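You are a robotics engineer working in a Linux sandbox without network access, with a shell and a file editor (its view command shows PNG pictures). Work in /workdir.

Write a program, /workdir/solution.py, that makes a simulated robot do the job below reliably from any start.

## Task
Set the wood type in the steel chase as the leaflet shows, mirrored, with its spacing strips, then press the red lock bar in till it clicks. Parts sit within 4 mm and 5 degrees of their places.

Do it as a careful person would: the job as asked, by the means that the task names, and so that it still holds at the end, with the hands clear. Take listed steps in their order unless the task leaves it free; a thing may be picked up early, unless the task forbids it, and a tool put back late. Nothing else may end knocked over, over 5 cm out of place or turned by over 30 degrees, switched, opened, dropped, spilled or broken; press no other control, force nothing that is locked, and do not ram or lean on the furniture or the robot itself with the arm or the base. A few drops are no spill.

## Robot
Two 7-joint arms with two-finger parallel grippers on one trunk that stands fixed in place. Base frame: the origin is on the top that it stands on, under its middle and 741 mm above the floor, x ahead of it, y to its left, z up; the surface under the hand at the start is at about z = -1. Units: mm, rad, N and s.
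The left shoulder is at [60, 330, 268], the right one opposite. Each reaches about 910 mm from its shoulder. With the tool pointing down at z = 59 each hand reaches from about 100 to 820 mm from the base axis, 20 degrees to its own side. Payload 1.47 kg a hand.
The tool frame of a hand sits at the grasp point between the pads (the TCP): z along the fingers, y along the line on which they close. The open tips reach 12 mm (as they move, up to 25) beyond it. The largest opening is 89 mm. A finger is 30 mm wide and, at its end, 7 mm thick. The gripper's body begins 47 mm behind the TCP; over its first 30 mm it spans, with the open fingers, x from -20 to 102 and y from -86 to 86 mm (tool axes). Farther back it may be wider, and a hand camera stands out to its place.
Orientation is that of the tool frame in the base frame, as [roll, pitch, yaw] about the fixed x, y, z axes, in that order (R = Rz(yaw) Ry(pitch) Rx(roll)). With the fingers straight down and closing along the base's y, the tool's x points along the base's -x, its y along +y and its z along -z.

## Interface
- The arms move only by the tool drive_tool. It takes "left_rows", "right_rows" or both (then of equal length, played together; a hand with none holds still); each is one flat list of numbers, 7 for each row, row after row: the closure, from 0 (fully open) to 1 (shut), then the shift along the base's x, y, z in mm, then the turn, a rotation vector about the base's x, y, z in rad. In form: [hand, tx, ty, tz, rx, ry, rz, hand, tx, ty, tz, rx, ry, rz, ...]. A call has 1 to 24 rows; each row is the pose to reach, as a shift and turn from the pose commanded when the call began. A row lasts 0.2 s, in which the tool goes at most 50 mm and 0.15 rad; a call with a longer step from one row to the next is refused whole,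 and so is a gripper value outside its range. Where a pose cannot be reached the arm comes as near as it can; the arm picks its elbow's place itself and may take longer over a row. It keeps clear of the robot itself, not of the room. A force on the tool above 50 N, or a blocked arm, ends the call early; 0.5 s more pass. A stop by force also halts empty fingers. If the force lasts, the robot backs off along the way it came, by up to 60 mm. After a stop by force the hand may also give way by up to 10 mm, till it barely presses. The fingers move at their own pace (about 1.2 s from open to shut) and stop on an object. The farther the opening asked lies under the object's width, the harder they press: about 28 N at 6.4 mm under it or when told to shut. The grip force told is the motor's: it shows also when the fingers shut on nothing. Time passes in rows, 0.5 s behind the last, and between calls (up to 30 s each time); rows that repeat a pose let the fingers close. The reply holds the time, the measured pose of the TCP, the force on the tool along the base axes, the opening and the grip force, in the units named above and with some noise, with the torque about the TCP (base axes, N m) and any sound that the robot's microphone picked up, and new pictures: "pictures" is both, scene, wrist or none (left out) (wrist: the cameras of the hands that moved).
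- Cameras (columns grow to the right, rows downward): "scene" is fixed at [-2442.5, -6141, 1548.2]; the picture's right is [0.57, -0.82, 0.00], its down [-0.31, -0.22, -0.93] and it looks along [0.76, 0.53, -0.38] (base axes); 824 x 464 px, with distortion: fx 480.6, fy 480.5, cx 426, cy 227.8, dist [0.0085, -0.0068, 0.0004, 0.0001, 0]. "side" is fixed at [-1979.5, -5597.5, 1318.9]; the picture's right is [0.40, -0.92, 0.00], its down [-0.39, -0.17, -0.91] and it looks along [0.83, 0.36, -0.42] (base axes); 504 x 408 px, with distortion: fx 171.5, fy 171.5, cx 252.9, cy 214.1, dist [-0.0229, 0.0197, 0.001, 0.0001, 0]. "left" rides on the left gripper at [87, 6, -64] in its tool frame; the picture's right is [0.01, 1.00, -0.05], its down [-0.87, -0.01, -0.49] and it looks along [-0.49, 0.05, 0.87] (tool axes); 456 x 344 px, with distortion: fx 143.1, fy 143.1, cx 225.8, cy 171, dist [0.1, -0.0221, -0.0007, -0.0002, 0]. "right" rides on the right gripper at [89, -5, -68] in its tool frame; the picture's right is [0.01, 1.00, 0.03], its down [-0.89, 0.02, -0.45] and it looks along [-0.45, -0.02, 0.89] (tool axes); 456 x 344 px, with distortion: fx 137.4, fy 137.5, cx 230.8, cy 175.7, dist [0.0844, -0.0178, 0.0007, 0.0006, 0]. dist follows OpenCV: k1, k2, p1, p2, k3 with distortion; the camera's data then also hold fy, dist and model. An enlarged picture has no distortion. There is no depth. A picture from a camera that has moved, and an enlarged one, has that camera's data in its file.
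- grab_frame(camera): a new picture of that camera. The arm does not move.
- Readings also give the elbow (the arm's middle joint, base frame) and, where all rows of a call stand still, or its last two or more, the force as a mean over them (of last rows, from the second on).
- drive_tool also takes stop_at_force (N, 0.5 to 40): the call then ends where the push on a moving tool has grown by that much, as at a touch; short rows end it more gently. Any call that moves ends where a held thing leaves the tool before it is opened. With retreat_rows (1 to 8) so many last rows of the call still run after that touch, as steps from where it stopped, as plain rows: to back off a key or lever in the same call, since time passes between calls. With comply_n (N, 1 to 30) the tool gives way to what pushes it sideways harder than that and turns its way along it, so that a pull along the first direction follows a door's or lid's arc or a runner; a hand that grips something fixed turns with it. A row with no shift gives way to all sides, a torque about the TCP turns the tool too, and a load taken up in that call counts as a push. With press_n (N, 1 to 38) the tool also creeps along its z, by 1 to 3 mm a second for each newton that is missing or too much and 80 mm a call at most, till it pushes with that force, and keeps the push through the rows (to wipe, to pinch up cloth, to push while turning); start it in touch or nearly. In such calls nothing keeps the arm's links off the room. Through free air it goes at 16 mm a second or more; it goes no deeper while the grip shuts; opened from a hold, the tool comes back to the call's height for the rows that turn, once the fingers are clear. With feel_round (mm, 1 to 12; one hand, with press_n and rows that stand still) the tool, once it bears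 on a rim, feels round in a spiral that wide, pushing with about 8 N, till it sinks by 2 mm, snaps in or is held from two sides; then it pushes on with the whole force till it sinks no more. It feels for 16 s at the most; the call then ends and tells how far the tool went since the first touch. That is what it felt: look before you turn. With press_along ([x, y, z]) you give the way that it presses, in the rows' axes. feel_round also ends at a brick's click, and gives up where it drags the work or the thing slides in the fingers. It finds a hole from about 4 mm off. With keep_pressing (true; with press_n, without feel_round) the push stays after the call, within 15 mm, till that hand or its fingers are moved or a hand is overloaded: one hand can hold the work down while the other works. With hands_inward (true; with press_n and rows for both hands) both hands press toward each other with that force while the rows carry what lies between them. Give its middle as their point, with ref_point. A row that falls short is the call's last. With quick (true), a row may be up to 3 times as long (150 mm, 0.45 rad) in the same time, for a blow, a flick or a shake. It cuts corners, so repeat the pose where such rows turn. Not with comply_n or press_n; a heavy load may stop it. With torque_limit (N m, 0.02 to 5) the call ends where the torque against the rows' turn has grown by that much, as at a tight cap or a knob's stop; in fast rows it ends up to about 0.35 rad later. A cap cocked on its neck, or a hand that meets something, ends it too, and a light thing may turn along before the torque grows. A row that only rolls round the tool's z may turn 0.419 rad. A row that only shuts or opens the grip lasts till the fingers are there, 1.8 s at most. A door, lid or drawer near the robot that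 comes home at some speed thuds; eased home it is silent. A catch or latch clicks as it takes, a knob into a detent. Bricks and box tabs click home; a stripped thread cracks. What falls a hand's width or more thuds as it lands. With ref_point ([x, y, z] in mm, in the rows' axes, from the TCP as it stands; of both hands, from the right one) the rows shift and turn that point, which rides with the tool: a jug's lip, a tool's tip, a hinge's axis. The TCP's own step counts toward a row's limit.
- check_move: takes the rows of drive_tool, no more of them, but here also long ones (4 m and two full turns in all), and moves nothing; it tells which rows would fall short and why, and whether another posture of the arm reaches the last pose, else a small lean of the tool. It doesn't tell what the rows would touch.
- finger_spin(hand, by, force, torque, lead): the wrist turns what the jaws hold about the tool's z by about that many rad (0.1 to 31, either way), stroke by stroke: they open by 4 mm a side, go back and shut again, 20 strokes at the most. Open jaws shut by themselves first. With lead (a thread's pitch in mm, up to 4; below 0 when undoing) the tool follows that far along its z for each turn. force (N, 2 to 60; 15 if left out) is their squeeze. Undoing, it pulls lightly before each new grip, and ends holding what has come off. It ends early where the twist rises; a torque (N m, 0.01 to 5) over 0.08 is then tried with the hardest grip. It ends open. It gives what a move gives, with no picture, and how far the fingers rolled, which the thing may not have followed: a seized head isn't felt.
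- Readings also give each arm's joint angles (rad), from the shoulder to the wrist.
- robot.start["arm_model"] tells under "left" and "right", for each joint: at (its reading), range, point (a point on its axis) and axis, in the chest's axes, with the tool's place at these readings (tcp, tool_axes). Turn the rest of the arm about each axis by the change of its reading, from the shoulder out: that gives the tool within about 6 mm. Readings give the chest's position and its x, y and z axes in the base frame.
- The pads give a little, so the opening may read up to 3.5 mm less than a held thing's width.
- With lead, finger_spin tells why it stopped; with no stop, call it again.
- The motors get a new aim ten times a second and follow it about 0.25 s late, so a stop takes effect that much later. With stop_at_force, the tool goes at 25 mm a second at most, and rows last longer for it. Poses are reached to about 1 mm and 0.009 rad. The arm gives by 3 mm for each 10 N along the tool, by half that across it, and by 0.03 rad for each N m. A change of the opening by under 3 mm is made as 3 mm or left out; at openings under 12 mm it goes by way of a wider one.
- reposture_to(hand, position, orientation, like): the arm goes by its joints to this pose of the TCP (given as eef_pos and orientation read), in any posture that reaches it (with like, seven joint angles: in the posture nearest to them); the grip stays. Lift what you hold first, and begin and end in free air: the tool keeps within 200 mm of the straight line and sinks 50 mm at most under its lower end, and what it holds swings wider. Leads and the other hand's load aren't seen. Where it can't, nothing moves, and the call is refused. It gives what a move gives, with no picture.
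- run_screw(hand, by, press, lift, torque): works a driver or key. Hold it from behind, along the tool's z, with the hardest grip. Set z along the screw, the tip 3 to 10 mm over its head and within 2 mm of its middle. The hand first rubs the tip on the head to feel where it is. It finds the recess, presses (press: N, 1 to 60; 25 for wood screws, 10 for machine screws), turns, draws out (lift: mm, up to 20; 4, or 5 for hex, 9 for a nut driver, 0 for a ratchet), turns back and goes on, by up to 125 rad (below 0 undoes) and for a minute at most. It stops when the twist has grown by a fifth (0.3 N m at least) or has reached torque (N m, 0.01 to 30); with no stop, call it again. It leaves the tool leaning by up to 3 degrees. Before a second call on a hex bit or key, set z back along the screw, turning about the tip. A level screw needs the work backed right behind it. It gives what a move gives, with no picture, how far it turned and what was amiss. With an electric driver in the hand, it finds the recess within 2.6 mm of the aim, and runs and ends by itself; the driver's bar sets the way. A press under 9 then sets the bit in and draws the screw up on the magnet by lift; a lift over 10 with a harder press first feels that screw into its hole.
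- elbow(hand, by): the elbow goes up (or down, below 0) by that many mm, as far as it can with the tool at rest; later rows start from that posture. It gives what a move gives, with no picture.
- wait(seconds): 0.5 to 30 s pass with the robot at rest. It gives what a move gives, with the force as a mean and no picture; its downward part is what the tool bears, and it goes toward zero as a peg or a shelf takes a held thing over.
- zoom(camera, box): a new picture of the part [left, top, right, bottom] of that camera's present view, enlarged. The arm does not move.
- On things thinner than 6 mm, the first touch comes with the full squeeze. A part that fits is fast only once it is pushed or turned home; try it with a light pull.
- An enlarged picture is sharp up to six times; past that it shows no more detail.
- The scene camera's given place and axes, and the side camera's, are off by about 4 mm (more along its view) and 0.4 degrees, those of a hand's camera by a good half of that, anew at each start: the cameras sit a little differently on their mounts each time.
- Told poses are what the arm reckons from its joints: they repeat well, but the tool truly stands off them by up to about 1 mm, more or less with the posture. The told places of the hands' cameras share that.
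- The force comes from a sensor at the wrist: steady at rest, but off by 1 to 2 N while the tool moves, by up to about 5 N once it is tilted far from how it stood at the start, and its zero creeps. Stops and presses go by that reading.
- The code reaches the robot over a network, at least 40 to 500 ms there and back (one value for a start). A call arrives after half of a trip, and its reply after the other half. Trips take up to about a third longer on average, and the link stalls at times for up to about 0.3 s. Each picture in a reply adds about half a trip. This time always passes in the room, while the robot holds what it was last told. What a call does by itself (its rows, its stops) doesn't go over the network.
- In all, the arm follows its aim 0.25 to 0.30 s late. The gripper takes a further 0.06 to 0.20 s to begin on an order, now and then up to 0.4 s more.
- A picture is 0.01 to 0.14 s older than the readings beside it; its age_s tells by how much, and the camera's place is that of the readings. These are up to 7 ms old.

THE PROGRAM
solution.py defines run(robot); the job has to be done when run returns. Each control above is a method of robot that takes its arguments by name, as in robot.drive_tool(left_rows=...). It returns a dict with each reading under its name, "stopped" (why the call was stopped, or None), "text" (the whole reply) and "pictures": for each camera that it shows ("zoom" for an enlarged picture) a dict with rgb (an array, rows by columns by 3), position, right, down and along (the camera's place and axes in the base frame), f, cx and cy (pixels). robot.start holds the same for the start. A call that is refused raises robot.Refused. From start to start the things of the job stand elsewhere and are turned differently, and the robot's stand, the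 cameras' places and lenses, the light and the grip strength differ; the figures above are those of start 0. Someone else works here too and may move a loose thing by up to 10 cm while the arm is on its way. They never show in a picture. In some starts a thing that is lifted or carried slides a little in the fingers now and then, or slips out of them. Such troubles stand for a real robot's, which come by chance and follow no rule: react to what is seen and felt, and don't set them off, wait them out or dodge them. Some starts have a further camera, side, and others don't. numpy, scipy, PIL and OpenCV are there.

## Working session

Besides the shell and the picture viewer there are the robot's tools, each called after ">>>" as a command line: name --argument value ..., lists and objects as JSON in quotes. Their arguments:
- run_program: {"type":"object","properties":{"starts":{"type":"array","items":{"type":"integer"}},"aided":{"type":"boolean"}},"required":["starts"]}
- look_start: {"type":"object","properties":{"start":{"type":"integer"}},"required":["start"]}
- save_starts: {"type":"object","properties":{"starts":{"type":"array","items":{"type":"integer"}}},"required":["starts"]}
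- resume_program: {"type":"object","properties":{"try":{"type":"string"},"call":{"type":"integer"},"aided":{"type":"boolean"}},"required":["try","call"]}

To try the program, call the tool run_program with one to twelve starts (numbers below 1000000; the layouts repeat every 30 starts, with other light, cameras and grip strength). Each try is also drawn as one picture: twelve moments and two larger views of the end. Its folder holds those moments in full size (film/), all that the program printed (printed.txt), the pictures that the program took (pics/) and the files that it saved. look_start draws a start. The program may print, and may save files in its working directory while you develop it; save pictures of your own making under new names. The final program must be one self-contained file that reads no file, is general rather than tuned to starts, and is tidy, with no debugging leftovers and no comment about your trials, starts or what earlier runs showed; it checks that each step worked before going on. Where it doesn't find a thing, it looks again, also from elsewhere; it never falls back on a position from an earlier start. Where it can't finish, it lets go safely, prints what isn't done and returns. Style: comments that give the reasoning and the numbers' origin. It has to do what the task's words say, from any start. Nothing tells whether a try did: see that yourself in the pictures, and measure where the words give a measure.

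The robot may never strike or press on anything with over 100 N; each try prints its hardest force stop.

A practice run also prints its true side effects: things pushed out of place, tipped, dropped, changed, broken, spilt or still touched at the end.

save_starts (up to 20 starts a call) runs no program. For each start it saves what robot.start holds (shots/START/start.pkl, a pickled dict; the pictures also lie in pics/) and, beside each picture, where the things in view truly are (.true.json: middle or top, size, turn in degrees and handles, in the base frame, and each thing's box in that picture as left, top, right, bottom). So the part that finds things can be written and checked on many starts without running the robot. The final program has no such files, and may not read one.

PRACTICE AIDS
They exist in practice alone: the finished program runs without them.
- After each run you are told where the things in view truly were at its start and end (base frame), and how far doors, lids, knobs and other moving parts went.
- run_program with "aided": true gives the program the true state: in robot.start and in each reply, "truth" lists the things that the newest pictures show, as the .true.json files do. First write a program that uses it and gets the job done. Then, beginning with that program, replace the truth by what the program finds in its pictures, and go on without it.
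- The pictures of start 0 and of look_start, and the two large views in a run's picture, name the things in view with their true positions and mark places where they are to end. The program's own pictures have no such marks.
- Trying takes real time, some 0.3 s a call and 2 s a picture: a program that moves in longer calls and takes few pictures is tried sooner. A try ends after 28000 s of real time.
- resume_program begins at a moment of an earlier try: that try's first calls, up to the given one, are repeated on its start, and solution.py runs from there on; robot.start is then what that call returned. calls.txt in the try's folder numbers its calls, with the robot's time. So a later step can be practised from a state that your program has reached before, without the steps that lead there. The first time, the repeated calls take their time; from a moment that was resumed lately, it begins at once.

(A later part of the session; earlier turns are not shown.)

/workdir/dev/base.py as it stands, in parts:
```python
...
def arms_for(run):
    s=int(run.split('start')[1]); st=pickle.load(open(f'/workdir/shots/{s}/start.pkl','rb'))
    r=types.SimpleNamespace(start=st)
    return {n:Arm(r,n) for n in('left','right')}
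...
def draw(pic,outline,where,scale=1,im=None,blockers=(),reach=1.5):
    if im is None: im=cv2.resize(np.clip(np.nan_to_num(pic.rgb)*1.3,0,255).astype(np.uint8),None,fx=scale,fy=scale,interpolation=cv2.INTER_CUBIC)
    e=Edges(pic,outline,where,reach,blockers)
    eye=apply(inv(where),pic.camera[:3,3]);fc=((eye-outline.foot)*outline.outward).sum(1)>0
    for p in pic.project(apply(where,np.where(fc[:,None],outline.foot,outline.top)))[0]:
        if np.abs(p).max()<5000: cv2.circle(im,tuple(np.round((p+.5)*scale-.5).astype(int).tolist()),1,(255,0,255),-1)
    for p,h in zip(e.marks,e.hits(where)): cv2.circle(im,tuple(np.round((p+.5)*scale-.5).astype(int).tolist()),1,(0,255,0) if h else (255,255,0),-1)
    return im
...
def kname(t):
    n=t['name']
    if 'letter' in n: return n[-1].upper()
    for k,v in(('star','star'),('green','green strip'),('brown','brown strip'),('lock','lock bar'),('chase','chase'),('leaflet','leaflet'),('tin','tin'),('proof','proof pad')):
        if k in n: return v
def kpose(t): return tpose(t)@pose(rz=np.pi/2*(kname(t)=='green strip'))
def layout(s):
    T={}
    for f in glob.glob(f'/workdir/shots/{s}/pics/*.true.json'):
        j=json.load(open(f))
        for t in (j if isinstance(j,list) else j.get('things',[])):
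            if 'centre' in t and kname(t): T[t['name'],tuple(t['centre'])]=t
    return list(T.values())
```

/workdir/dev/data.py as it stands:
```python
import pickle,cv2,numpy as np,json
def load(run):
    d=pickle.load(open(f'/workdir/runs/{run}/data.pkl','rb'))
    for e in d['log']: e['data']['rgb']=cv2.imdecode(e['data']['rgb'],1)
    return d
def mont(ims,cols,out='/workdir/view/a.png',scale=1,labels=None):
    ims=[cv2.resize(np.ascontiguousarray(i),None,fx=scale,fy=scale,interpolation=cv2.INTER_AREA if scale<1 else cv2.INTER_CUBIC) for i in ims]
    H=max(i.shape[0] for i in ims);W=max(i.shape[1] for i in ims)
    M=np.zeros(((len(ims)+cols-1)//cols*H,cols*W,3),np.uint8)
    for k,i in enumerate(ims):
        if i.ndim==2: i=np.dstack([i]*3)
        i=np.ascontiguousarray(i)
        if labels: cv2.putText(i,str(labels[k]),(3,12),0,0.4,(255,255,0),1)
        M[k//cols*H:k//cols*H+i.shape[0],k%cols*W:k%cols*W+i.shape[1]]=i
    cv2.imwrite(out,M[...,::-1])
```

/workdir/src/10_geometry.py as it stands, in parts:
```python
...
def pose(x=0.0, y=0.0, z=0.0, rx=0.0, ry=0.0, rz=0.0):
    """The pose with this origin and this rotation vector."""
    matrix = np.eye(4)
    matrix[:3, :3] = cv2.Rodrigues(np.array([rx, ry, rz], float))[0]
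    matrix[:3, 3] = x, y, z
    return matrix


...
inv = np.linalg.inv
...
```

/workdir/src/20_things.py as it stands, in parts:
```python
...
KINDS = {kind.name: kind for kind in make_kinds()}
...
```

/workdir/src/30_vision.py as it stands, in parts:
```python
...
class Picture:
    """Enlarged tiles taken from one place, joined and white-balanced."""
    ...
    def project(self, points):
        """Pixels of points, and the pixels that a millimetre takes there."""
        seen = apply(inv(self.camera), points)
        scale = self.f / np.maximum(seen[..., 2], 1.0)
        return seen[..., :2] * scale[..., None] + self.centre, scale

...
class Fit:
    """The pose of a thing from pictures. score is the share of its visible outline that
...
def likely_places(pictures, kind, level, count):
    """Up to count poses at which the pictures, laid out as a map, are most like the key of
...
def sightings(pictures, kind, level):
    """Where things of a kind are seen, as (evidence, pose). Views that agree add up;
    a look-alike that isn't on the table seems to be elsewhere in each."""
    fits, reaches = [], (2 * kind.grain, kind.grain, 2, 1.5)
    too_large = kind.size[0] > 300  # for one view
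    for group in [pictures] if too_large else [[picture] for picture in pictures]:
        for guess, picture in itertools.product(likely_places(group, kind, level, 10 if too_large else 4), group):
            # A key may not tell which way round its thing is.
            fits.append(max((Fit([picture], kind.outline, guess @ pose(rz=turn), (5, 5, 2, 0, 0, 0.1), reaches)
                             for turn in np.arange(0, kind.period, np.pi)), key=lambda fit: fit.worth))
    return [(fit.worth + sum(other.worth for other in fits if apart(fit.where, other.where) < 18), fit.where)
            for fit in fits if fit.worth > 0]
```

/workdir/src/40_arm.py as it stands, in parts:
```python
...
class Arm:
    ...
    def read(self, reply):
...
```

```bash
cd /workdir && cat src/50_bench.py
```

```text
# --------------------------------------------------------------------------------------
# The bench: what lies where, and ways for the arms between it all
# --------------------------------------------------------------------------------------

HOVER = 42.0  # a lifted part clears set type (27 high), and falls softly if it slips
ALOFT = 345.0  # the fingers clear the leaflet (265 high)
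TIGHT = 0.2  # the least share of a comfortable distance that still counts as clear
# The camera post between the arms: foot, neck, plate and pole.
POST = [drum(pose(), 57, 58), drum(pose(), 38, 90), box(pose(), (-85, -26, 85), (70, 26, 108), 15),
        box(pose(), (-90, -22, 100), (22, 22, 800), 20)]


class Bench:
    def __init__(self, robot):
        self.robot = robot
        self.arms = [Arm(robot, "left"), Arm(robot, "right")]
        self.busy = None  # the arm that is over the table; the other one waits at its side
        self.slots = list(leaflet_steps())
        self.chase = Thing("chase")
        self.parts = [Thing(slot.name) for slot in self.slots]
        self.things = [self.chase, *self.parts, *map(Thing, BYSTANDERS)]

    def lying(self, *but):
        """The things whose place is known and that no hand holds."""
        return [thing for thing in self.things if thing.where is not None and thing not in but
                and all(arm.held is not thing for arm in self.arms)]

    def solids(self, *but):
        return [solid for thing in self.lying(*but) for solid in thing.solids()]

    def feet(self):
        """The robot's own fixed parts: the post, and each arm's flange, column and plug."""
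        solids = list(POST)
        for arm in self.arms:
            foot = pose(*arm.shoulder[:2])
            solids += [drum(foot, 63, 14), drum(foot, 52, 220), box(foot, (-105, -30, 0), (0, 30, 55))]
        return solids

    def room(self, arm, joints, in_hand, but=None):
        """For each posture, the least distance to anything as a share of what is comfortable:
        30 mm from what is tall, 15 from the robot, 8 from low things and 5 from the table."""
        centres, radii = arm.balls(joints, in_hand)
        other = self.arms[arm is self.arms[0]]
        other_centres, other_radii = other.balls(other.joints[None], hand_balls(other.gap)[:7])

        def between(a, a_radii, b, b_radii):
            return (norm(a[:, :, None] - b[:, None], axis=-1) - a_radii[:, None] - b_radii).min((1, 2))

        shares = [between(centres, radii, other_centres, other_radii) / 30,
                  between(centres[:, 10:], radii[10:], centres[:, :5], radii[:5]) / 15,
                  (centres[..., 2] - radii - arm.table).min(1) / 5]
        obstacles = [(solid, 15) for solid in self.feet()]
        obstacles += [(solid, 30 if thing.kind.size[2] > 40 else 8)
                      for thing in self.lying(but) for solid in thing.solids()]
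        shares += [(box_distance(centres[:, 5:], solid) - radii[5:]).min(1) / comfort for solid, comfort in obstacles]
        return np.min(shares, 0)

    def room_at(self, arm, tools, gap, but=None, hover=HOVER):
        """For each tool pose, the room on the way straight down to it; -1 if out of reach."""
        heights = np.linspace(0, hover, 3)
        joints, good = arm.solve([raised(tool, height) for tool in tools for height in heights])
        good = good.reshape(-1, 3).all(1)
        result = np.full(len(tools), -1.0)
        if good.any():
            result[good] = self.room(arm, joints[good.repeat(3)], hand_balls(gap), but).reshape(-1, 3).min(1)
        return np.minimum(result, 1)

    def routes(self, arm, goal):
        """Clear ways to a pose as lists of stations, the best first: straight there, or
        higher, or nearer to the shoulder."""
        in_hand = hand_balls(arm.gap)
        if arm.held:
            load = arm.held.balls()
            in_hand = np.vstack([in_hand, np.c_[apply(arm.hold, load[:, :3]), load[:, 3]]])
        start, end = arm.polar(arm.aim), arm.polar(goal)
        top = max(start[2], end[2])
        detours = [[np.r_[at[0], radius or at[1], height, at[3:]] for at in (start, end)]
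                   for height in np.unique(np.clip([top, top + 50, top + 150, ALOFT], 0, max(top, ALOFT)))
                   for radius in (None, 250, 330, 450)]
        found = []
        for detour in [[], *detours]:
            tools = arm.stations([start, *detour, end])
            joints, good = arm.solve(tools)
            if not good.all():
                continue
            joints = np.vstack([arm.joints, joints])
            # About how far the hand goes for a radian of each joint; check every 15 mm.
            lengths = norm(np.diff(joints, axis=0) * [600, 500, 300, 400, 200, 250, 100], axis=1)
            room = self.room(arm, np.vstack([np.linspace(a, b, int(length / 15) + 2) for a, b, length
                                             in zip(joints, joints[1:], lengths)]), in_hand)
            if room.min() >= min(TIGHT, room[0] - 0.05):
                found.append((lengths.sum() + 300 * np.maximum(1 - room, 0).sum(), tools))
                if room.min() >= 1 and not detour:
                    yield found.pop()[1]
        yield from (tools for _, tools in sorted(found, key=lambda route: route[0]))

    def go(self, arm, goal):
        """Take an arm to a pose. The robot refuses a move that would meet itself; then
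        another way is tried."""
        for refusals in range(4):
            tools = next(itertools.islice(self.routes(arm, goal), refusals, None), None)
            if tools is None:
                break
            try:
                for tool in tools:
                    arm.reposture(tool)
                return
            except self.robot.Refused:
                continue
        raise Trouble(f"the {arm.name} arm has no clear way")

    def park(self, arm):
        self.go(arm, arm.from_polar(arm.side * 1.9, 380, ALOFT, arm.side * np.pi / 2))

    def travel(self, arm, goal):
        if self.busy not in (arm, None):
            self.park(self.busy)
        self.busy = arm
        self.go(arm, goal)

    # Looking for things.

    def overview(self, arm):
        """The view between the camera's plumb line and the fingers, in two halves."""
        return Picture([arm.zoom((left, -0.62), (left + 1.1, 0.24)) for left in (-1.05, -0.05)], arm)

    def survey(self, radius=380, spin=np.pi / 2):
        """Pictures from an arc round each shoulder; they cover all that the arms can reach."""
        pictures = []
        for arm in self.arms:
            for bearing in np.linspace(1.9, -1.1, 7):
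                tool = arm.from_polar(arm.side * bearing, radius, ALOFT, arm.side * spin)
                try:
                    self.travel(arm, tool)
                except Trouble:
                    continue
                pictures.append(self.overview(arm))
        return pictures

    def hover_near(self, arm, place, height, spin):
        """Go to the clear pose at this height that is nearest to being above a place."""
        bearing, radius = arm.polar(pose(*place[:2, 3], height) @ DOWN)[:2]
        tools = [arm.from_polar(bearing + turn, np.clip(radius + out, 240, 660), arm.table + height, spin)
                 for turn in np.linspace(-0.45, 0.45, 7) for out in range(-160, 81, 40)]
        costs = [apart(tool, place) - 300 * room
                 for tool, room in zip(tools, self.room_at(arm, tools, arm.gap, hover=0))]
        self.travel(arm, tools[np.argmin(costs)])

    def recognise(self, pictures):
        """Find the missing things in pictures. The chase's band and the lock bar pass for a
        strip as well, so they claim their places first; else the best evidence does."""
        missing = [thing for thing in self.things if thing.where is None]
        level = np.mean([picture.arm.table for picture in pictures])
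        found = [(name != "chase", name != "lock bar", -evidence, name, where)
                 for name in sorted({thing.name for thing in missing})
                 for evidence, where in sightings(pictures, KINDS[name], level) if evidence > 0.5]
        for *_, name, where in sorted(found, key=lambda entry: entry[:3]):
            thing = next((thing for thing in missing if thing.name == name and thing.where is None), None)
            if thing and all(apart(where @ thing.kind.key_middle, other.where @ other.kind.key_middle) > 19
                             for other in self.lying() if other is not self.chase or thing.kind.size[0] > 100):
                self.put(thing, where)

    def put(self, thing, where):
        """Note a thing's pose; what is set in the chase goes with it."""
        thing.where = where
        if thing is self.chase:
            for slot in self.slots:
                if slot.offset is not None:
                    slot.part.where = where @ slot.seat @ slot.offset

    def search(self, thing, near):
        """Look for a lost thing from above a place, then all over the table. Whatever else
        is plainly no longer where it lay is looked for as well."""
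        def from_above(spin):
            self.hover_near(self.busy, near, 220, spin)
            return [self.overview(self.busy)]

        spin = self.busy.polar(self.busy.aim)[3]
        looks = [partial(from_above, other) for other in sorted((-2.1, 0, 2.1), key=lambda s: abs(s - spin))]
        for look in [*looks, self.survey, partial(self.survey, 300, -np.pi / 2)]:
            try:
                pictures = look()
            except Trouble:
                continue
            for other in self.lying(self.chase, *(slot.part for slot in self.slots if slot.offset is not None)):
                fits = [Fit([picture], other.kind.outline, other.where, blockers=self.blockers(other))
                        for picture in pictures]
                if other.kind.size[2] < 40 and max(f.seen for f in fits) > 0.8 and max(f.score for f in fits) < 0.3:
                    other.where = None
            self.recognise(pictures)
            if thing.where is not None:
                return
        raise GiveUp(f"the {thing.name} is nowhere to be seen")

    def blockers(self, thing):
        """What may hide a thing's outline; the chase's walls may hide its own band."""
        solids = self.feet() + self.solids(thing is not self.chase and thing)
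        for arm in self.arms:
            if arm.held not in (None, thing):
                arm.held.where = arm.tool @ arm.hold
                solids += arm.held.solids()
        return solids

    def sight(self, arm, thing):
        """Measure a thing from close by and return the picture. If it isn't there, it is
        searched for, and the step has to begin again."""
        kind, last = thing.kind, thing.where
        points = kind.outline.top
        picture = arm.look_at(apply(last, np.vstack([points + 14 * kind.outline.outward, kind.outline.foot])))
        guesses = [last] + [guess for guess in likely_places([picture], kind, last[2, 3], 3) if apart(guess, last) < 15]
        fit = max((Fit([picture], kind.outline, guess, (5, 5, 1, 0.003, 0.003, 0.1), (5, 3, 1.5, 1),
                       self.blockers(thing)) for guess in guesses), key=lambda fit: fit.worth)
        if fit.score < 0.7 or fit.seen < 0.25:
            thing.where = None
            self.search(thing, last)
            raise Trouble(f"the {thing.name} was {apart(thing.where, last):.0f} mm from where it was expected")
        self.put(thing, fit.where)
        return picture

    def sight_held(self, arm):
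        """Measure how a part sits in the fingers. It can slide and swivel between the pads,
        but hardly across them."""
        part = arm.held
        picture = arm.look_at(apply(arm.tool @ arm.hold, part.corners(10)))
        fit = Fit([picture], part.kind.outline, arm.tool @ arm.hold, (4, 4, 3, 0.01, 0.1, 0.02), (5, 3, 1.5, 1))
        if fit.score < 0.65:
            raise Trouble(f"the {part.name} isn't seen in the fingers")
        arm.hold = inv(arm.tool) @ fit.where

    def calibrate(self, arm):
        """A camera sits a few mm off its told place. Feel the height of the chase's bed, and
        find the error of the mount with which views from all round agree about the chase."""
        pictures, places = [], []
        for spin, height in ((2.3, 150), (0.8, 70), (-0.8, 150), (-2.3, 70)):
            self.hover_near(arm, self.chase.where @ pose(y=-35), height, arm.side * spin)
            pictures.append(self.sight(arm, self.chase))
            places.append(self.chase.where)

        tools = [self.chase.where @ pose(x, y, BED + 20 + tip_reach(0), rz=turn) @ DOWN
                 for x in (0, -55, 55) for y in (0, -40, 40) for turn in np.arange(4) * np.pi / 2]
        tool = tools[np.argmax(self.room_at(arm, tools, 0))]
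        arm.set_gap(0)
        self.travel(arm, raised(tool, HOVER))
        pictures.append(self.sight(arm, self.chase))
        arm.drive(tool)
        unloaded = arm.force[2]
        touched = arm.drive(raised(tool, -36), step=1.6, stop_at_force=3)["stopped"]
        arm.read(self.robot.wait(seconds=0.5))
        table = arm.tool[2, 3] - tip_reach(0) - BED
        arm.drive(raised(tool, HOVER))

        guess = pose(*self.chase.where[:2, 3], table, rz=yaw_of(self.chase.where))

        def chase_as_told(x):
            return [picture.camera @ inv(picture.camera @ pose(*x[6:])) @ guess @ pose(*x[:6]) for picture in pictures]

        spread = (5, 5, 0.01, 0, 0, 0.05, 2.5, 2.5, 4, 0.004, 0.004, 0.004)
        x, edges = adjust(pictures, self.chase.kind.outline, chase_as_told, spread, (10, 6, 4, 3, 2))
        misses = [np.median(np.abs(e.misses(where))) for e, where in zip(edges, chase_as_told(x))]
        if not touched or not max(misses) < 1.2:
            raise Trouble(f"the {arm.name} camera's views of the chase don't agree")
        arm.table, arm.mount_error = table, arm.mount_error @ pose(*x[6:])
        self.put(self.chase, guess @ pose(*x[:6]))
```

```bash
cd /workdir && cat src/60_job.py; cat dev/spy.py dev/build.sh dev/base.py
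```

```text
# --------------------------------------------------------------------------------------
# The job
# --------------------------------------------------------------------------------------

class Grip:
    """A way to take a part: the tool's pose in the part's frame, and the width gripped.
    tips is the middle between the fingertips, at the height of their lowest corner."""

    def __init__(self, tips, width, turn, tilt=0.0):
        self.width, self.gap, self.tilt = width, width + 13, tilt
        self.tool = (raised(pose(*tips, rz=turn), PAD_HALF * abs(np.sin(tilt)))
                     @ pose(ry=tilt) @ DOWN @ pose(z=-tip_reach(width - 2)))


def setting_grips(kind):
    """The grips with which a part can go into the chase."""
    if kind.name in TYPE:  # above the strips, and not past the side that meets the last letter
        tips, width = (max(0, PAD_HALF + 1.5 - kind.size[0] / 2), 0, 13.5), 42
    elif kind.name == "lock bar":  # so high on its handle that the fingers' backs clear the type
        tips, width = (0, -4, 15), 10
    else:
        tips, width = (0, 0, 3), 20
    return [Grip(tips, width, turn) for turn in (0, np.pi)]


def fetching_grips(kind):
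    """Deep and leaning grips, to bring a part out from where no upright hand can take it."""
    length, depth, _ = kind.size
    if kind.name in TYPE:
        places = [((0, 0, 6), (depth, length)[quarter % 2], quarter * np.pi / 2) for quarter in range(4)]
    else:
        places = [((x, 0, 3), depth, turn) for x in (0, -35, 35) for turn in (0, np.pi)]
    return [Grip(*place, tilt) for place in places for tilt in np.arange(-7, 6) * 0.15]


class Job(Bench):
    def holder(self):
        return next((arm for arm in self.arms if arm.held), None)

    def room_at_slot(self, arm, slot, tool):
        """The room for the hand over a slot, with the tool at this pose on the part. It is
        judged a little higher, since the fingers are meant to come close to the type."""
        return self.room_at(arm, [raised(self.chase.where @ way @ tool, 16) for way in (self.way_in(slot)[-1], slot.seat)],
                            50, hover=HOVER - 16).min()

    def room_for_setting(self, slot, places):
        """(arm, grip, room for each of the places) for taking a part from there to its slot."""
        return [(arm, grip, np.minimum(self.room_at(arm, [place @ grip.tool for place in places], grip.gap),
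                                       self.room_at_slot(arm, slot, grip.tool)))
                for arm in self.arms for grip in setting_grips(slot.part.kind)]

    def choose_grip(self, slot):
        """An arm and a grip that can also set the part, or else ones that can fetch it."""
        part = slot.part
        options = [(apart(part.where, pose(*arm.shoulder)) / 2000 + 0.2 * (arm is not self.busy) - room[0], arm, grip)
                   for arm, grip, room in self.room_for_setting(slot, [part.where]) if room[0] > TIGHT]
        grips = fetching_grips(part.kind)
        for arm in self.arms:
            rooms = self.room_at(arm, [part.where @ grip.tool for grip in grips], max(grip.gap for grip in grips))
            options += [(2 + abs(grip.tilt) + abs(apply(grip.tool, (0, 0, 24))[0]) / 120 - room, arm, grip)
                        for grip, room in zip(grips, rooms) if room > TIGHT]
        if not options:
            raise GiveUp(f"no hand can get at the {part.name}")

        def cost(option):
            tool = part.where @ option[2].tool
            return option[0] + 1.5 * sum(arm is option[1] and np.allclose(tool / [1, 1, 1, 60], tried / [1, 1, 1, 60], atol=0.1)
                                         for arm, tried in slot.tried)

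        _, arm, grip = min(options, key=cost)
        slot.tried.append((arm, part.where @ grip.tool))
        return arm, grip

    def pick(self, slot):
        part = slot.part
        arm, grip = self.choose_grip(slot)
        if grip.gap < arm.gap:
            arm.set_gap(grip.gap)
        self.travel(arm, raised(part.where @ grip.tool, HOVER))
        arm.set_gap(grip.gap)
        self.sight(arm, part)
        tool = part.where @ grip.tool
        if self.room_at(arm, [tool], grip.gap)[0] < TIGHT / 2:
            raise Trouble(f"there is no room for this grip on the {part.name}")
        if arm.drive(raised(tool, HOVER - 8), tool, step=5, stop_at_force=6)["stopped"]:
            arm.drive(raised(tool, HOVER))
            raise Trouble(f"the fingers met something on the way down to the {part.name}")
        arm.set_gap(grip.width - 8)  # the full squeeze
        if abs(arm.gap - grip.width + 1) > 3.5:
            self.let_go(arm, grip.gap)
            raise Trouble(f"the fingers missed the {part.name}")
        arm.held, arm.hold = part, inv(grip.tool)
        arm.drive(raised(tool, HOVER), step=12)
        self.sight_held(arm)

    def let_go(self, arm, gap):
        if arm.held:
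            arm.held.where = arm.tool @ arm.hold
        arm.held = None
        arm.set_gap(gap)
        arm.drive(raised(arm.aim, HOVER), step=12)

    def free_places(self, part):
        """Poses for a part on the bare table, the handiest first. Only what lies between
        other things is sure to be table."""
        known = [thing.where[:2, 3] for thing in self.lying()] + [arm.shoulder[:2] for arm in self.arms]
        hull = cv2.convexHull(np.float32(known))
        places = [pose(x, y, self.busy.table, rz=turn * np.pi / 4)
                  for x in range(100, 600, 25) for y in range(-600, 601, 25) for turn in range(8)
                  if cv2.pointPolygonTest(hull, (x, y), True) > 20]
        points = np.array([apply(place, part.balls()[:, :3]) for place in places])
        free = np.min([box_distance(points, solid).min(1) for solid in self.solids() + self.feet()], 0) - 4
        costs = [apart(place, self.busy.aim) + apart(place, self.chase.where) / 2 - 8 * min(space, 40)
                 for place, space in zip(places, free)]
        return [places[i] for i in np.argsort(costs) if free[i] > 12]

    def set_aside(self, arm, slot):
        """Lay the held part where a hand can take it with a grip for setting it."""
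        places = self.free_places(arm.held)
        for some in (places[i:i + 60] for i in range(0, len(places), 60)):
            rooms = np.minimum(self.room_at(arm, [raised(place, 2) @ inv(arm.hold) for place in some], arm.gap + 12),
                               np.max([room for *_, room in self.room_for_setting(slot, some)], 0))
            if rooms.max() > TIGHT:
                place = some[np.argmax(np.minimum(rooms, 0.55))]
                break
        else:
            raise GiveUp(f"there is no free place from which the {slot.name} can be set")
        self.travel(arm, raised(place, HOVER) @ inv(arm.hold))
        self.sight_held(arm)
        tool = place @ inv(arm.hold)
        arm.drive(raised(tool, HOVER - 8), raised(tool, 0.5), step=4, stop_at_force=5)
        if arm.tool[2, 3] > tool[2, 3] + 8:
            arm.drive(raised(tool, HOVER))
            self.search(self.chase, place)
            raise Trouble(f"something lay where the {slot.name} was to be laid down")
        self.let_go(arm, arm.gap + 12)

    def way_in(self, slot):
        """The poses, in the chase's frame, through which a part goes in. The play is no more
        than the arm's scatter, so a part comes down clear of its neighbours and then slides
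        up to them; where it fills a gap, it finds one side first."""
        def at(x, y, z):
            return pose(x, y, z) @ slot.seat

        over = RIM - BED + 2
        if slot.name in TYPE and not slot.ends_row:
            return [at(3, -3, 27), at(3, -3, 1), at(-0.6, 0.6, 1)]
        if slot.name in TYPE:
            return [at(4, -3, 27), at(4, -3, over), at(-0.8, -3, over), at(0.9, -3, over), at(0.9, -3, 1), at(0.9, 0.6, 1)]
        if slot.name == "lock bar":
            return [at(0, -4, 27), at(0, -4, over), at(0, 0.8, over), at(0, -0.9, over), at(0, -0.9, 2)]
        # A strip goes in with room for a finger beside it, and with one end dipped.
        length = KINDS[slot.name].size[0]
        play, beside = (1, at(20, 0, 0)) if slot.name == "green strip" else (2, at(0, -20, 0))

        def dipped(clear, z, slope):
            return beside @ pose(clear - (length + play) / 2, 0, z, ry=-slope) @ pose(length / 2)

        return [dipped(4, 24, 0.06), dipped(4, 8, 0.06), dipped(-0.8, 8, 0.06), dipped(-0.8, 8, 0),
                dipped(play / 2, 8, 0), dipped(play / 2, 0.5, 0)]

    def can_set(self, arm, slot):
        """Whether the part sits in the fingers so that they fit into the chase with it."""
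        tool = inv(arm.hold)
        tips = apply(tool, [(x, 0, tip_reach(arm.gap)) for x in (-PAD_HALF, PAD_HALF)])
        fits = lean_of(tool) < 0.12 and abs(tool[1, 1]) > 0.9
        if slot.name in TYPE:
            fits &= tips[:, 2].min() > 11 and tips[:, 0].min() > -slot.part.kind.size[0] / 2 - 1
        elif slot.name == "lock bar":
            fits &= tips[:, 2].min() > 12
        return fits and self.room_at_slot(arm, slot, tool) > TIGHT / 2

    def set_in(self, arm, slot):
        way = self.way_in(slot)
        above = raised(way[0], HOVER - way[0][2, 3])
        self.travel(arm, self.chase.where @ above @ inv(arm.hold))
        self.sight(arm, self.chase)
        self.sight_held(arm)
        if not self.can_set(arm, slot):
            raise Trouble(f"the {slot.name} slid in the fingers")
        tools = [self.chase.where @ at @ inv(arm.hold) for at in way]
        arm.drive(*tools, step=3, stop_at_force=14)
        if arm.tool[2, 3] > tools[-1][2, 3] + 5:
            arm.drive(raised(arm.aim, HOVER - 12))
            raise Trouble(f"the {slot.name} caught on something")
        self.let_go(arm, arm.gap + 9)
        self.sight(arm, self.chase)
        self.sight(arm, slot.part)

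    def misfit(self, slot):
        """How a part lies off its seat: its shift along the chase's axes, its turn and its lean."""
        seen = inv(self.chase.where) @ slot.part.where
        folds = 2 * np.pi / slot.part.kind.period
        return *(seen - slot.seat)[:3, 3], wrap((yaw_of(seen) - yaw_of(slot.seat)) * folds) / folds, lean_of(seen)

    def poke(self, tips):
        """Bring shut fingers above a pose of their tips in the chase's frame, either way
        round, and look at the chase. Returns the arm, and its tool's pose in that frame."""
        tools = [tips @ pose(z=tip_reach(0), rz=turn) @ DOWN for turn in (0, np.pi)]
        _, arm, tool = max(((room + 0.3 * (arm is self.busy) - 0.05 * norm(rotvec(inv(arm.aim) @ self.chase.where @ tool)), arm, tool)
                            for arm in self.arms for tool, room in
                            zip(tools, self.room_at(arm, [self.chase.where @ raised(tool, 16) for tool in tools], 0))),
                           key=lambda option: option[0])
        arm.set_gap(0)
        self.travel(arm, self.chase.where @ raised(tool, HOVER))
        self.sight(arm, self.chase)
        return arm, tool

    def push_home(self, slot):
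        """Push a part that lies on the bed to the left or to the top, whichever is farther."""
        x, y, *_ = self.misfit(slot)
        axis, way = (0, np.array([-1, 0, 0])) if x > -y else (1, np.array([0, 1, 0]))
        lies = inv(self.chase.where) @ slot.part.where
        back, home = (min(apply(where, slot.part.corners()) @ way) for where in (lies, slot.seat))
        tips = pose(*lies[:2, 3], RIM + 2.5 if slot.name in TYPE else BED + 6, rz=(np.pi / 2, 0)[axis])
        tips[axis, 3] = (back - 11) * way[axis]
        arm, tool = self.poke(tips)

        def along(length, height=0):
            return self.chase.where @ pose(*way * length + [0, 0, height]) @ tool

        blocked = arm.drive(along(0, HOVER - 8), along(0), step=5, stop_at_force=6)["stopped"]
        if not blocked:
            length = home - back + 4
            if not arm.drive(along(length - 2), step=3, stop_at_force=6)["stopped"]:
                arm.drive(along(length + 4), step=0.5, stop_at_force=6)
            arm.drive(along(length - 4), step=5)
        arm.drive(raised(arm.aim, HOVER + 10))
        self.sight(arm, self.chase)
        self.sight(arm, slot.part)

    def advance(self, slot):
        """Do the next thing that a slot needs. True once its part is seated."""
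        arm, part = self.holder(), slot.part
        if arm:
            (self.set_in if self.can_set(arm, slot) else self.set_aside)(arm, slot)
        elif part.where is None:
            self.search(part, self.busy.aim)
        else:
            x, y, z, turn, lean = self.misfit(slot)
            if max(abs(x), abs(y)) > 28 or abs(z) > 3 or abs(turn) > 0.2 or lean > 0.04:
                if slot.name == "lock bar" and max(abs(x), abs(y)) < 4:
                    return True
                self.pick(slot)
            elif slot.name != "lock bar" and (x > 2.2 or y < -2.2 or abs(turn) > 0.06):
                self.push_home(slot)
            else:
                slot.offset = inv(self.chase.where @ slot.seat) @ part.where
        return slot.offset is not None

    def lock(self):
        slot = self.slots[-1]
        arm, tool = self.poke(slot.seat @ pose(0, -5, 21))
        arm.drive(self.chase.where @ raised(tool, -2), step=2, stop_at_force=3)
        reply = arm.drive(*[arm.aim] * 15, press_n=38)
        arm.drive(self.chase.where @ raised(tool, HOVER))
        self.sight(arm, slot.part)

    def insist(self, step, tries):
        """Repeat a step till it doesn't return False or run into trouble."""
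        for _ in range(tries):
            try:
                if step() is not False:
                    return
            except Trouble as trouble:
                print(f"Trying again: {trouble}.")
        raise GiveUp("a step failed too often")

    def work(self):
        for arm in self.arms:
            arm.drive(raised(arm.aim, max(ALOFT - arm.aim[2, 3], 0)), step=45)
        for arm in sorted(self.arms, key=lambda arm: -arm.side * arm.aim[1, 3]):
            self.park(arm)
        self.recognise(self.survey())
        for arm in self.arms[::-1]:
            self.insist(partial(self.calibrate, arm), 4)
        for slot in self.slots:
            taken = [other.part for other in self.slots]
            slot.part = min((part for part in self.parts if part.name == slot.name and part not in taken),
                            key=lambda part: np.inf if part.where is None else apart(part.where, self.chase.where))
            self.insist(partial(self.advance, slot), 14)
        self.insist(self.lock, 4)
        self.park(self.busy)


def run(robot):
    Job(robot).work()


# ---------------- development wrapper: logs every call and fit, never feeds truth to the job
import pickle, time, traceback, sys
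np.set_printoptions(suppress=True, precision=2, linewidth=220)
LOGF = open('log.txt', 'w'); TRUTH = {}; STATE = dict(n=0, t=0, job=None, depth=0); KEEP = []
def log(*a):
    print(f"[{STATE['n']:3d} {STATE['t']:5.0f}]" + ' ' * STATE['depth'], *a, file=LOGF, flush=True)
def kname(t):
    n = t['name']
    if 'letter' in n: return n[-1].upper()
    for k, v in (('star', 'star'), ('green', 'green strip'), ('brown', 'brown strip'), ('lock', 'lock bar'), ('chase', 'chase'), ('leaflet', 'leaflet'), ('tin', 'tin'), ('proof', 'proof pad')):
        if k in n: return v
def six(m): return f"{m[:3, 3]} {np.round(rotvec(m) * 1000)}"
class Spy:
    def __init__(s, r): s.r = r; s.start = r.start; s.Refused = r.Refused
    def __getattr__(s, n):
        def f(**k):
            STATE['n'] += 1
            try: rep = getattr(s.r, n)(**k)
            except s.r.Refused as e:
                log('  REFUSED', n, np.array(k.get('position', [])), e); raise
            STATE['t'] = rep.get('t', STATE['t'])
            if rep.get('truth') and n == 'zoom': TRUTH['now'] = rep['truth']
            if n != 'zoom':
                h = k.get('hand') or ('left' if 'left_rows' in k else 'right' if 'right_rows' in k else STATE['job'].busy.name)
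                extra = {a: b for a, b in rep.items() if not a.startswith(('left_', 'right_', 'chest')) and a not in ('t', 'text', 'pictures', 'truth') and b}
                log('  .', n[:5], h[0], len(k.get(h + '_rows', [])) // 7, np.array(rep[h + '_eef_pos']), 'F', np.array(rep[h + '_ft_force']), 'gap', rep[h + '_finger_gap'], extra or '')
            return rep
        return f
def wrap_method(cls, name, after=None):
    old = getattr(cls, name)
    def new(self, *a, **k):
        if not after: log(name, *[getattr(x, 'name', '') for x in a]); STATE['depth'] += 1
        t0 = time.process_time()
        try: r = old(self, *a, **k)
        except (Trouble, GiveUp) as e:
            log('TROUBLE', name, e); raise
        finally:
            if not after: STATE['depth'] -= 1
        if after: after(self, r, *a)
        return r
    setattr(cls, name, new)
FITS = []
_fit = Fit.__init__
def _fit_new(self, *a, **k): _fit(self, *a, **k); FITS.append(self); del FITS[:-60]
Fit.__init__ = _fit_new
def vs_truth(name, where):
    L = [t for t in TRUTH.get('now', []) if kname(t) == name]
    if not L: return ''
    c = apply(where, [0, 0, KINDS[name].size[2] / 2]); t = min(L, key=lambda t: norm(c - t['centre'])); f = 2 * np.pi / KINDS[name].period
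    return f"err {c - t['centre']} {np.degrees(wrap((yaw_of(where) - np.radians(t['yaw']) - np.pi / 2 * (name == 'green strip')) * f) / f):.1f}deg tilt {t['tilt']}"
def fit_text(where):
    f = min(FITS, key=lambda f: np.abs(f.where - where).max()); return f"score {f.score:.2f} weak {f.weakest:.2f} seen {f.seen:.2f}"
def after_sight(self, r, arm, thing, *a):
    slot = next((s for s in self.slots if s.part is thing), None)
    log('sight', arm.name[0], thing.name, six(thing.where), fit_text(thing.where), vs_truth(thing.name, thing.where),
        'MISFIT ' + str(np.array(self.misfit(slot)) * [1, 1, 1, 57.3, 57.3]) if slot and apart(thing.where, self.chase.where) < 110 else '')
def after_held(self, r, arm):
    log('held', arm.held.name, 'tips', apply(inv(arm.hold), [0, 0, tip_reach(arm.gap)]), 'axis', inv(arm.hold)[:2, 2] * 1000, f'yaw {inv(arm.hold)[1, 0] * 1000:.0f}', fit_text(arm.tool @ arm.hold), vs_truth(arm.held.name, arm.tool @ arm.hold))
wrap_method(Bench, 'sight', after_sight); wrap_method(Bench, 'sight_held', after_held)
wrap_method(Bench, 'calibrate', lambda s, r, arm: log('CAL', arm.name, 'table', round(arm.table, 2), six(arm.mount_error)))
wrap_method(Bench, 'recognise', lambda s, r, *a: log('recognised; missing', [t.name for t in s.things if t.where is None]))
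wrap_method(Job, 'choose_grip', lambda s, r, *a: log('grip', r[0].name, 'tilt', round(r[1].tilt, 2), 'width', r[1].width, r[1].tool[:3, 3]))
wrap_method(Arm, 'drive', lambda s, r, *a: log('      off aim', six(inv(s.aim) @ s.tool)))
for n in ('search', 'survey', 'park'): wrap_method(Bench, n)
for n in ('pick', 'set_in', 'set_aside', 'push_home', 'lock'): wrap_method(Job, n)
_init = Job.__init__
def _init_new(self, robot): STATE['job'] = self; _init(self, robot)
Job.__init__ = _init_new
_run = run
def run(robot):
    t0 = time.time()
    try: _run(Spy(robot))
    except Exception: log(traceback.format_exc()); print('CRASH', traceback.format_exc()[-300:])
    log('real', round(time.time() - t0), 'cpu', round(time.process_time()))
    print('set', sum(s.offset is not None for s in STATE['job'].slots), 'real', round(time.time() - t0), 'cpu', round(time.process_time()))
#!/bin/bash
# build.sh [extra files...] : concatenates src/*.py and extras into solution.py
cd /workdir && cat src/*.py "$@" > solution.py && python -m py_compile solution.py && rm -rf __pycache__ && wc -l solution.py
import sys,glob,types
sys.path.insert(0,'/workdir/dev')
from data import *
for f in sorted(glob.glob('/workdir/src/*.py')): exec(compile(open(f).read(),f,'exec'))
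np.set_printoptions(suppress=True,precision=2,linewidth=200)
def arms_for(run):
    s=int(run.split('start')[1]); st=pickle.load(open(f'/workdir/shots/{s}/start.pkl','rb'))
    r=types.SimpleNamespace(start=st)
    return {n:Arm(r,n) for n in('left','right')}
def tpose(t): return pose(t['centre'][0],t['centre'][1],t['foot_top_z'][0],rz=np.radians(t['yaw']))
def draw(pic,outline,where,scale=1,im=None,blockers=(),reach=1.5):
    if im is None: im=cv2.resize(np.clip(np.nan_to_num(pic.rgb)*1.3,0,255).astype(np.uint8),None,fx=scale,fy=scale,interpolation=cv2.INTER_CUBIC)
    e=Edges(pic,outline,where,reach,blockers)
    eye=apply(inv(where),pic.camera[:3,3]);fc=((eye-outline.foot)*outline.outward).sum(1)>0
    for p in pic.project(apply(where,np.where(fc[:,None],outline.foot,outline.top)))[0]:
        if np.abs(p).max()<5000: cv2.circle(im,tuple(np.round((p+.5)*scale-.5).astype(int).tolist()),1,(255,0,255),-1)
    for p,h in zip(e.marks,e.hits(where)): cv2.circle(im,tuple(np.round((p+.5)*scale-.5).astype(int).tolist()),1,(0,255,0) if h else (255,255,0),-1)
    return im
def survey_pics(run):
    d=load(run);A=arms_for(run)
    L=[e for e in d['log'] if e['tag']=='survey']
    return [Picture([a['data'],b['data']],A[a['arm']]) for a,b in zip(L[::2],L[1::2])],d['truth'],A
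def u8(rgb,g=1.3): return np.clip(np.nan_to_num(rgb)*g,0,255).astype(np.uint8)
def kname(t):
    n=t['name']
    if 'letter' in n: return n[-1].upper()
    for k,v in(('star','star'),('green','green strip'),('brown','brown strip'),('lock','lock bar'),('chase','chase'),('leaflet','leaflet'),('tin','tin'),('proof','proof pad')):
        if k in n: return v
def kpose(t): return tpose(t)@pose(rz=np.pi/2*(kname(t)=='green strip'))
def layout(s):
    T={}
    for f in glob.glob(f'/workdir/shots/{s}/pics/*.true.json'):
        j=json.load(open(f))
        for t in (j if isinstance(j,list) else j.get('things',[])):
            if 'centre' in t and kname(t): T[t['name'],tuple(t['centre'])]=t
    return list(T.values())
```

```bash
cd /workdir && ls runs/012_start3 runs/012_start3/pics | head -80; cat runs/012_start3/pics/$(ls runs/012_start3/pics | grep zoom.json | head -1); cat dev/data.py; cat dev/t12.py; grep -v 'off aim' runs/012_start3/log.txt | tail -30
```

```text
runs/012_start3:
calls.txt
film
film.png
log.txt
pics
printed.txt
solution.py

runs/012_start3/pics:
000_left.json
000_left.png
000_right.json
000_right.png
000_scene.json
000_scene.png
000_side.json
000_side.png
013_zoom.json
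013_zoom.png
014_zoom.json
014_zoom.png
017_zoom.json
017_zoom.png
018_zoom.json
018_zoom.png
020_zoom.json
020_zoom.png
021_zoom.json
021_zoom.png
024_zoom.json
024_zoom.png
025_zoom.json
025_zoom.png
027_zoom.json
027_zoom.png
028_zoom.json
028_zoom.png
031_zoom.json
031_zoom.png
032_zoom.json
032_zoom.png
034_zoom.json
034_zoom.png
035_zoom.json
035_zoom.png
042_zoom.json
042_zoom.png
043_zoom.json
043_zoom.png
045_zoom.json
045_zoom.png
046_zoom.json
046_zoom.png
049_zoom.json
049_zoom.png
050_zoom.json
050_zoom.png
052_zoom.json
052_zoom.png
053_zoom.json
053_zoom.png
056_zoom.json
056_zoom.png
057_zoom.json
057_zoom.png
059_zoom.json
059_zoom.png
060_zoom.json
060_zoom.png
063_zoom.json
063_zoom.png
064_zoom.json
064_zoom.png
{"position": [-149.5, 662.5, 411.0], "right": [-0.3432, 0.9375, 0.0576], "down": [0.8238, 0.271, 0.4978], "along": [0.4511, 0.2183, -0.8654], "f": 399.4, "cx": 427.2, "cy": 250.6, "age_s": 0.032}import pickle,cv2,numpy as np,json
def load(run):
    d=pickle.load(open(f'/workdir/runs/{run}/data.pkl','rb'))
    for e in d['log']: e['data']['rgb']=cv2.imdecode(e['data']['rgb'],1)
    return d
def mont(ims,cols,out='/workdir/view/a.png',scale=1,labels=None):
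    ims=[cv2.resize(np.ascontiguousarray(i),None,fx=scale,fy=scale,interpolation=cv2.INTER_AREA if scale<1 else cv2.INTER_CUBIC) for i in ims]
    H=max(i.shape[0] for i in ims);W=max(i.shape[1] for i in ims)
    M=np.zeros(((len(ims)+cols-1)//cols*H,cols*W,3),np.uint8)
    for k,i in enumerate(ims):
        if i.ndim==2: i=np.dstack([i]*3)
        i=np.ascontiguousarray(i)
        if labels: cv2.putText(i,str(labels[k]),(3,12),0,0.4,(255,255,0),1)
        M[k//cols*H:k//cols*H+i.shape[0],k%cols*W:k%cols*W+i.shape[1]]=i
    cv2.imwrite(out,M[...,::-1])
from base import *
import time
def bench_for(run):
    s=int(run.split('start')[1]); st=pickle.load(open(f'/workdir/shots/{s}/start.pkl','rb'))
    return Bench(types.SimpleNamespace(start=st))
for run in sys.argv[1:]:
    pics,T,A=survey_pics(run);B=bench_for(run);t0=time.time()
    B.recognise(pics);out=[]
    for th in B.things:
        if th.where is None: out.append(th.name+':MISSING');continue
        k=th.kind
        e=min([(apart(th.where,kpose(t)),abs(wrap((yaw_of(th.where)-yaw_of(kpose(t)))*2*np.pi/k.period))*k.period/2/np.pi) for t in T if kname(t)==th.name],default=(999,0))
        out.append(f'{th.name[:5]}:{e[0]:.0f}'+(f'/{e[1]:.2f}' if e[1]>.05 else ''))
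    print(run,round(time.time()-t0),*out)
[ 33    50]    . repos r 0 [ -62.8 -689.6  345.1] F [ 0.1 -0.4 -0.3] gap 88.8 {'head pan, tilt': [-0.091, 1.058]}
[ 36    53]    . repos r 0 [ 125.6 -704.6  345. ] F [0.1 0.6 0. ] gap 88.8 {'head pan, tilt': [-0.091, 1.058]}
[ 39    57]    . repos r 0 [ 295.5 -628.4  345.3] F [-0.3 -0.1  0. ] gap 88.8 {'head pan, tilt': [-0.091, 1.058]}
[ 42    60]    . repos r 0 [ 409.8 -478.4  345. ] F [0.4 0.  0.3] gap 88.8 {'head pan, tilt': [-0.091, 1.058]}
[ 45    64]    . repos r 0 [ 437.8 -292.7  344.9] F [-0.1  0.2  0.1] gap 88.8 {'head pan, tilt': [-0.091, 1.058]}
[ 48    66]    . repos r 0 [ 373.3 -116.   344.9] F [-0.1 -0.3 -0.2] gap 88.8 {'head pan, tilt': [-0.091, 1.058]}
[ 51    70]    . repos r 0 [233.6   8.5 344.7] F [-0.2 -0.2  0.4] gap 88.8 {'head pan, tilt': [-0.091, 1.058]}
[ 53    70] recognised; missing ['chase', 'lock bar']
[ 53    70] Traceback (most recent call last):
  File "solution.py", line 1321, in run
    try: _run(Spy(robot))
         ~~~~^^^^^^^^^^^^
  File "solution.py", line 1247, in run
    Job(robot).work()
    ~~~~~~~~~~~~~~~^^
  File "solution.py", line 1236, in work
    self.insist(partial(self.calibrate, arm), 4)
    ~~~~~~~~~~~^^^^^^^^^^^^^^^^^^^^^^^^^^^^^^^^^
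  File "solution.py", line 1223, in insist
    if step() is not False:
       ~~~~^^
  File "solution.py", line 1283, in new
    try: r = old(self, *a, **k)
             ~~~^^^^^^^^^^^^^^^
  File "solution.py", line 930, in calibrate
    self.hover_near(arm, self.chase.where @ pose(y=-35), height, arm.side * spin)
                         ~~~~~~~~~~~~~~~~~^~~~~~~~~~~~~
ValueError: matmul: Input operand 0 does not have enough dimensions (has 0, gufunc core with signature (n?,k),(k,m?)->(n?,m?) requires 1)

[ 53    70] real 98 cpu 42
```

```bash
cd /workdir && cat >> dev/base.py <<'EOF'
def tile(run,n):
    p=f'/workdir/runs/{run}/pics/{n:03d}_zoom' if isinstance(n,int) else n[:-5]
    d=json.load(open(p+'.json')); d['rgb']=cv2.imread(p+'.png')[...,::-1].copy(); return d
def tiles_of(run): return sorted(glob.glob(f'/workdir/runs/{run}/pics/*_zoom.json'))
def run_survey(run):
    A=arms_for(run); F=tiles_of(run)[:28]
    return [Picture([tile(run,a),tile(run,b)],A['left' if i<7 else 'right']) for i,(a,b) in enumerate(zip(F[::2],F[1::2]))],A
EOF
cat > dev/t13.py <<'EOF'
from base import *
run=sys.argv[1]
pics,A=run_survey(run); T=layout(int(run.split('start')[1]))
for n in ('chase','lock bar'):
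    print(n,[kpose(t)[:3,3] for t in T if kname(t)==n])
    for e,w in sightings(pics,KINDS[n],0): print('  ',round(e,2),w[:3,3])
    t=[t for t in T if kname(t)==n][0]
    ims=[]
    for p in pics:
        f=Fit([p],KINDS[n].outline,kpose(t),(5,5,2,0,0,.1))
        if f.seen>.3:
            print('   true',round(f.score,2),round(f.weakest,2),round(f.seen,2),[g[:2,3] for g in likely_places([p],KINDS[n],0,4)])
            ims.append(draw(p,KINDS[n].outline,f.where))
mont(ims,2)
EOF
cd dev && python t13.py 012_start3
```

```text
chase [array([241., -45.,  -9.])]
   0.09 [243.95  82.23  -7.94]
   0.03 [  90.39 -382.13    1.91]
   0.09 [243.05  83.43  -8.59]
   0.07 [244.64  82.36  -3.1 ]
   true 0.43 0.0 0.4 [array([473.29, 271.57]), array([828.19,  18.5 ]), array([820.6 , -28.39]), array([840.22, 243.13])]
   true 0.75 0.0 1.0 [array([247.94,  85.18]), array([ 336.13, -250.2 ]), array([ 332.08, -209.42]), array([184.75,  94.31])]
   true 1.0 1.0 1.0 [array([248.96,  82.05]), array([ 334.85, -258.62]), array([ 364.23, -225.2 ]), array([ 104.23, -376.36])]
   true 0.92 0.75 0.6 [array([246.44,  73.57]), array([ 457.32, -233.53]), array([ 597.09, -293.2 ]), array([ 636.27, -248.55])]
   true 1.0 1.0 1.0 [array([245.91,  80.34]), array([604.21, 271.99]), array([761.91, 209.88]), array([716.91, 260.98])]
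   true 1.0 1.0 0.92 [array([239.09,  81.51]), array([214.63, 243.54]), array([313.29, 257.89]), array([209.8 , 120.46])]
lock bar []
   0.23 [  86.   -450.25    3.93]
   0.09 [243.18  18.2    1.63]Traceback (most recent call last):
  File "/workdir/dev/t13.py", line 7, in <module>
    t=[t for t in T if kname(t)==n][0]
      ~~~~~~~~~~~~~~~~~~~~~~~~~~~~~^^^
IndexError: list index out of range
```

```bash
cd /workdir && python - <<'EOF'
import re
p='src/30_vision.py'; s=open(p).read()
old=s[s.index("            fits.append(max((Fit([picture], kind.outline, guess @ pose(rz=turn)"):s.index("    return [(fit.worth + sum(")]
new='''            ways = [guess @ kind.key_middle @ pose(rz=turn) @ inv(kind.key_middle)
                    for turn in np.arange(0, kind.period, np.pi)]
            fits.append(max((Fit([picture], kind.outline, way, (5, 5, 2, 0, 0, 0.1), reaches) for way in ways),
                            key=lambda fit: fit.worth))
'''
open(p,'w').write(s.replace(old,new))
EOF
cat > dev/t13.py <<'EOF'
from base import *
run=sys.argv[1]
pics,A=run_survey(run)
for n in ('chase','lock bar'):
    S=sightings(pics,KINDS[n],0)
    for e,w in S: print('  ',round(e,2),w[:3,3])
    w=max(S,key=lambda s:s[0])[1]
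    ims=[]
    for p in pics:
        f=Fit([p],KINDS[n].outline,w,(5,5,2,0,0,.1),(14,7,2,1.5))
        if f.seen>.3:
            print('   true',round(f.score,2),round(f.weakest,2),round(f.seen,2),f.hits,f.counts,[g[:2,3] for g in likely_places([p],KINDS[n],0,4)])
            c=p.project(f.where[:3,3])[0].astype(int)*3
            im=draw(p,KINDS[n].outline,f.where,3)
            ims.append(im[max(c[1]-250,0):c[1]+250,max(c[0]-300,0):c[0]+300])
mont(ims,2)
EOF
cd dev && python t13.py 012_start3
```

```text
   3.44 [243.91 -43.91  -6.51]
   4.36 [244.13 -45.34  -7.58]
   0.03 [  90.39 -382.13    1.91]
   3.72 [244.32 -50.16  -2.41]
   4.36 [243.06 -44.41  -7.94]
   4.28 [243.01 -44.78  -5.79]
   true 0.52 0.0 0.42 [24  0  0  0  0  0  0  0] [24 17  3  0  2  0  0  0] [array([473.29, 271.57]), array([828.19,  18.5 ]), array([820.6 , -28.39]), array([840.22, 243.13])]
   true 0.75 0.0 1.0 [38  0  9 27  9  0  0  0] [38 27  9 27  9  0  0  0] [array([247.94,  85.18]), array([ 336.13, -250.2 ]), array([ 332.08, -209.42]), array([184.75,  94.31])]
   true 1.0 1.0 1.0 [38 27  9 27  9  0  0  0] [38 27  9 27  9  0  0  0] [array([248.96,  82.05]), array([ 334.85, -258.62]), array([ 364.23, -225.2 ]), array([ 104.23, -376.36])]
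   true 0.92 0.75 0.6 [10 15  0 27  9  0  0  0] [10 20  0 27  9  0  0  0] [array([246.44,  73.57]), array([ 457.32, -233.53]), array([ 597.09, -293.2 ]), array([ 636.27, -248.55])]
   true 1.0 1.0 1.0 [38 27  9 27  9  0  0  0] [38 27  9 27  9  0  0  0] [array([245.91,  80.34]), array([604.21, 271.99]), array([761.91, 209.88]), array([716.91, 260.98])]
   true 1.0 1.0 0.92 [38 27  9 27  0  0  0  0] [38 27  9 27  0  0  0  0] [array([239.09,  81.51]), array([214.63, 243.54]), array([313.29, 257.89]), array([209.8 , 120.46])]
   0.23 [  86.   -450.25    3.93]
   0.09 [243.18  18.2    1.63]
   true 0.56 0.14 1.0 [11 28 10  4 11  0  0  0] [36 28 11 28 11  0  0  0] [array([  76.69, -468.56]), array([  162.68, -1325.89]), array([  121.37, -1368.1 ]), array([  181.24, -1377.03])]
   true 0.53 0.07 0.95 [12 28 10  2  5  0  0  0] [36 28 11 28  5  0  0  0] [array([  81.46, -469.13]), array([ 158.2 , -538.16]), array([ 286.76, -341.71]), array([  -0.06, -397.05])]
   true 0.3 0.15 0.73 [10  5  7  3  0  0  0  0] [36 16 11 20  0  0  0  0] [array([  83.12, -467.45]), array([ 136.56, -473.77]), array([ 394.44, -300.67]), array([ 391.74, -255.14])]
```

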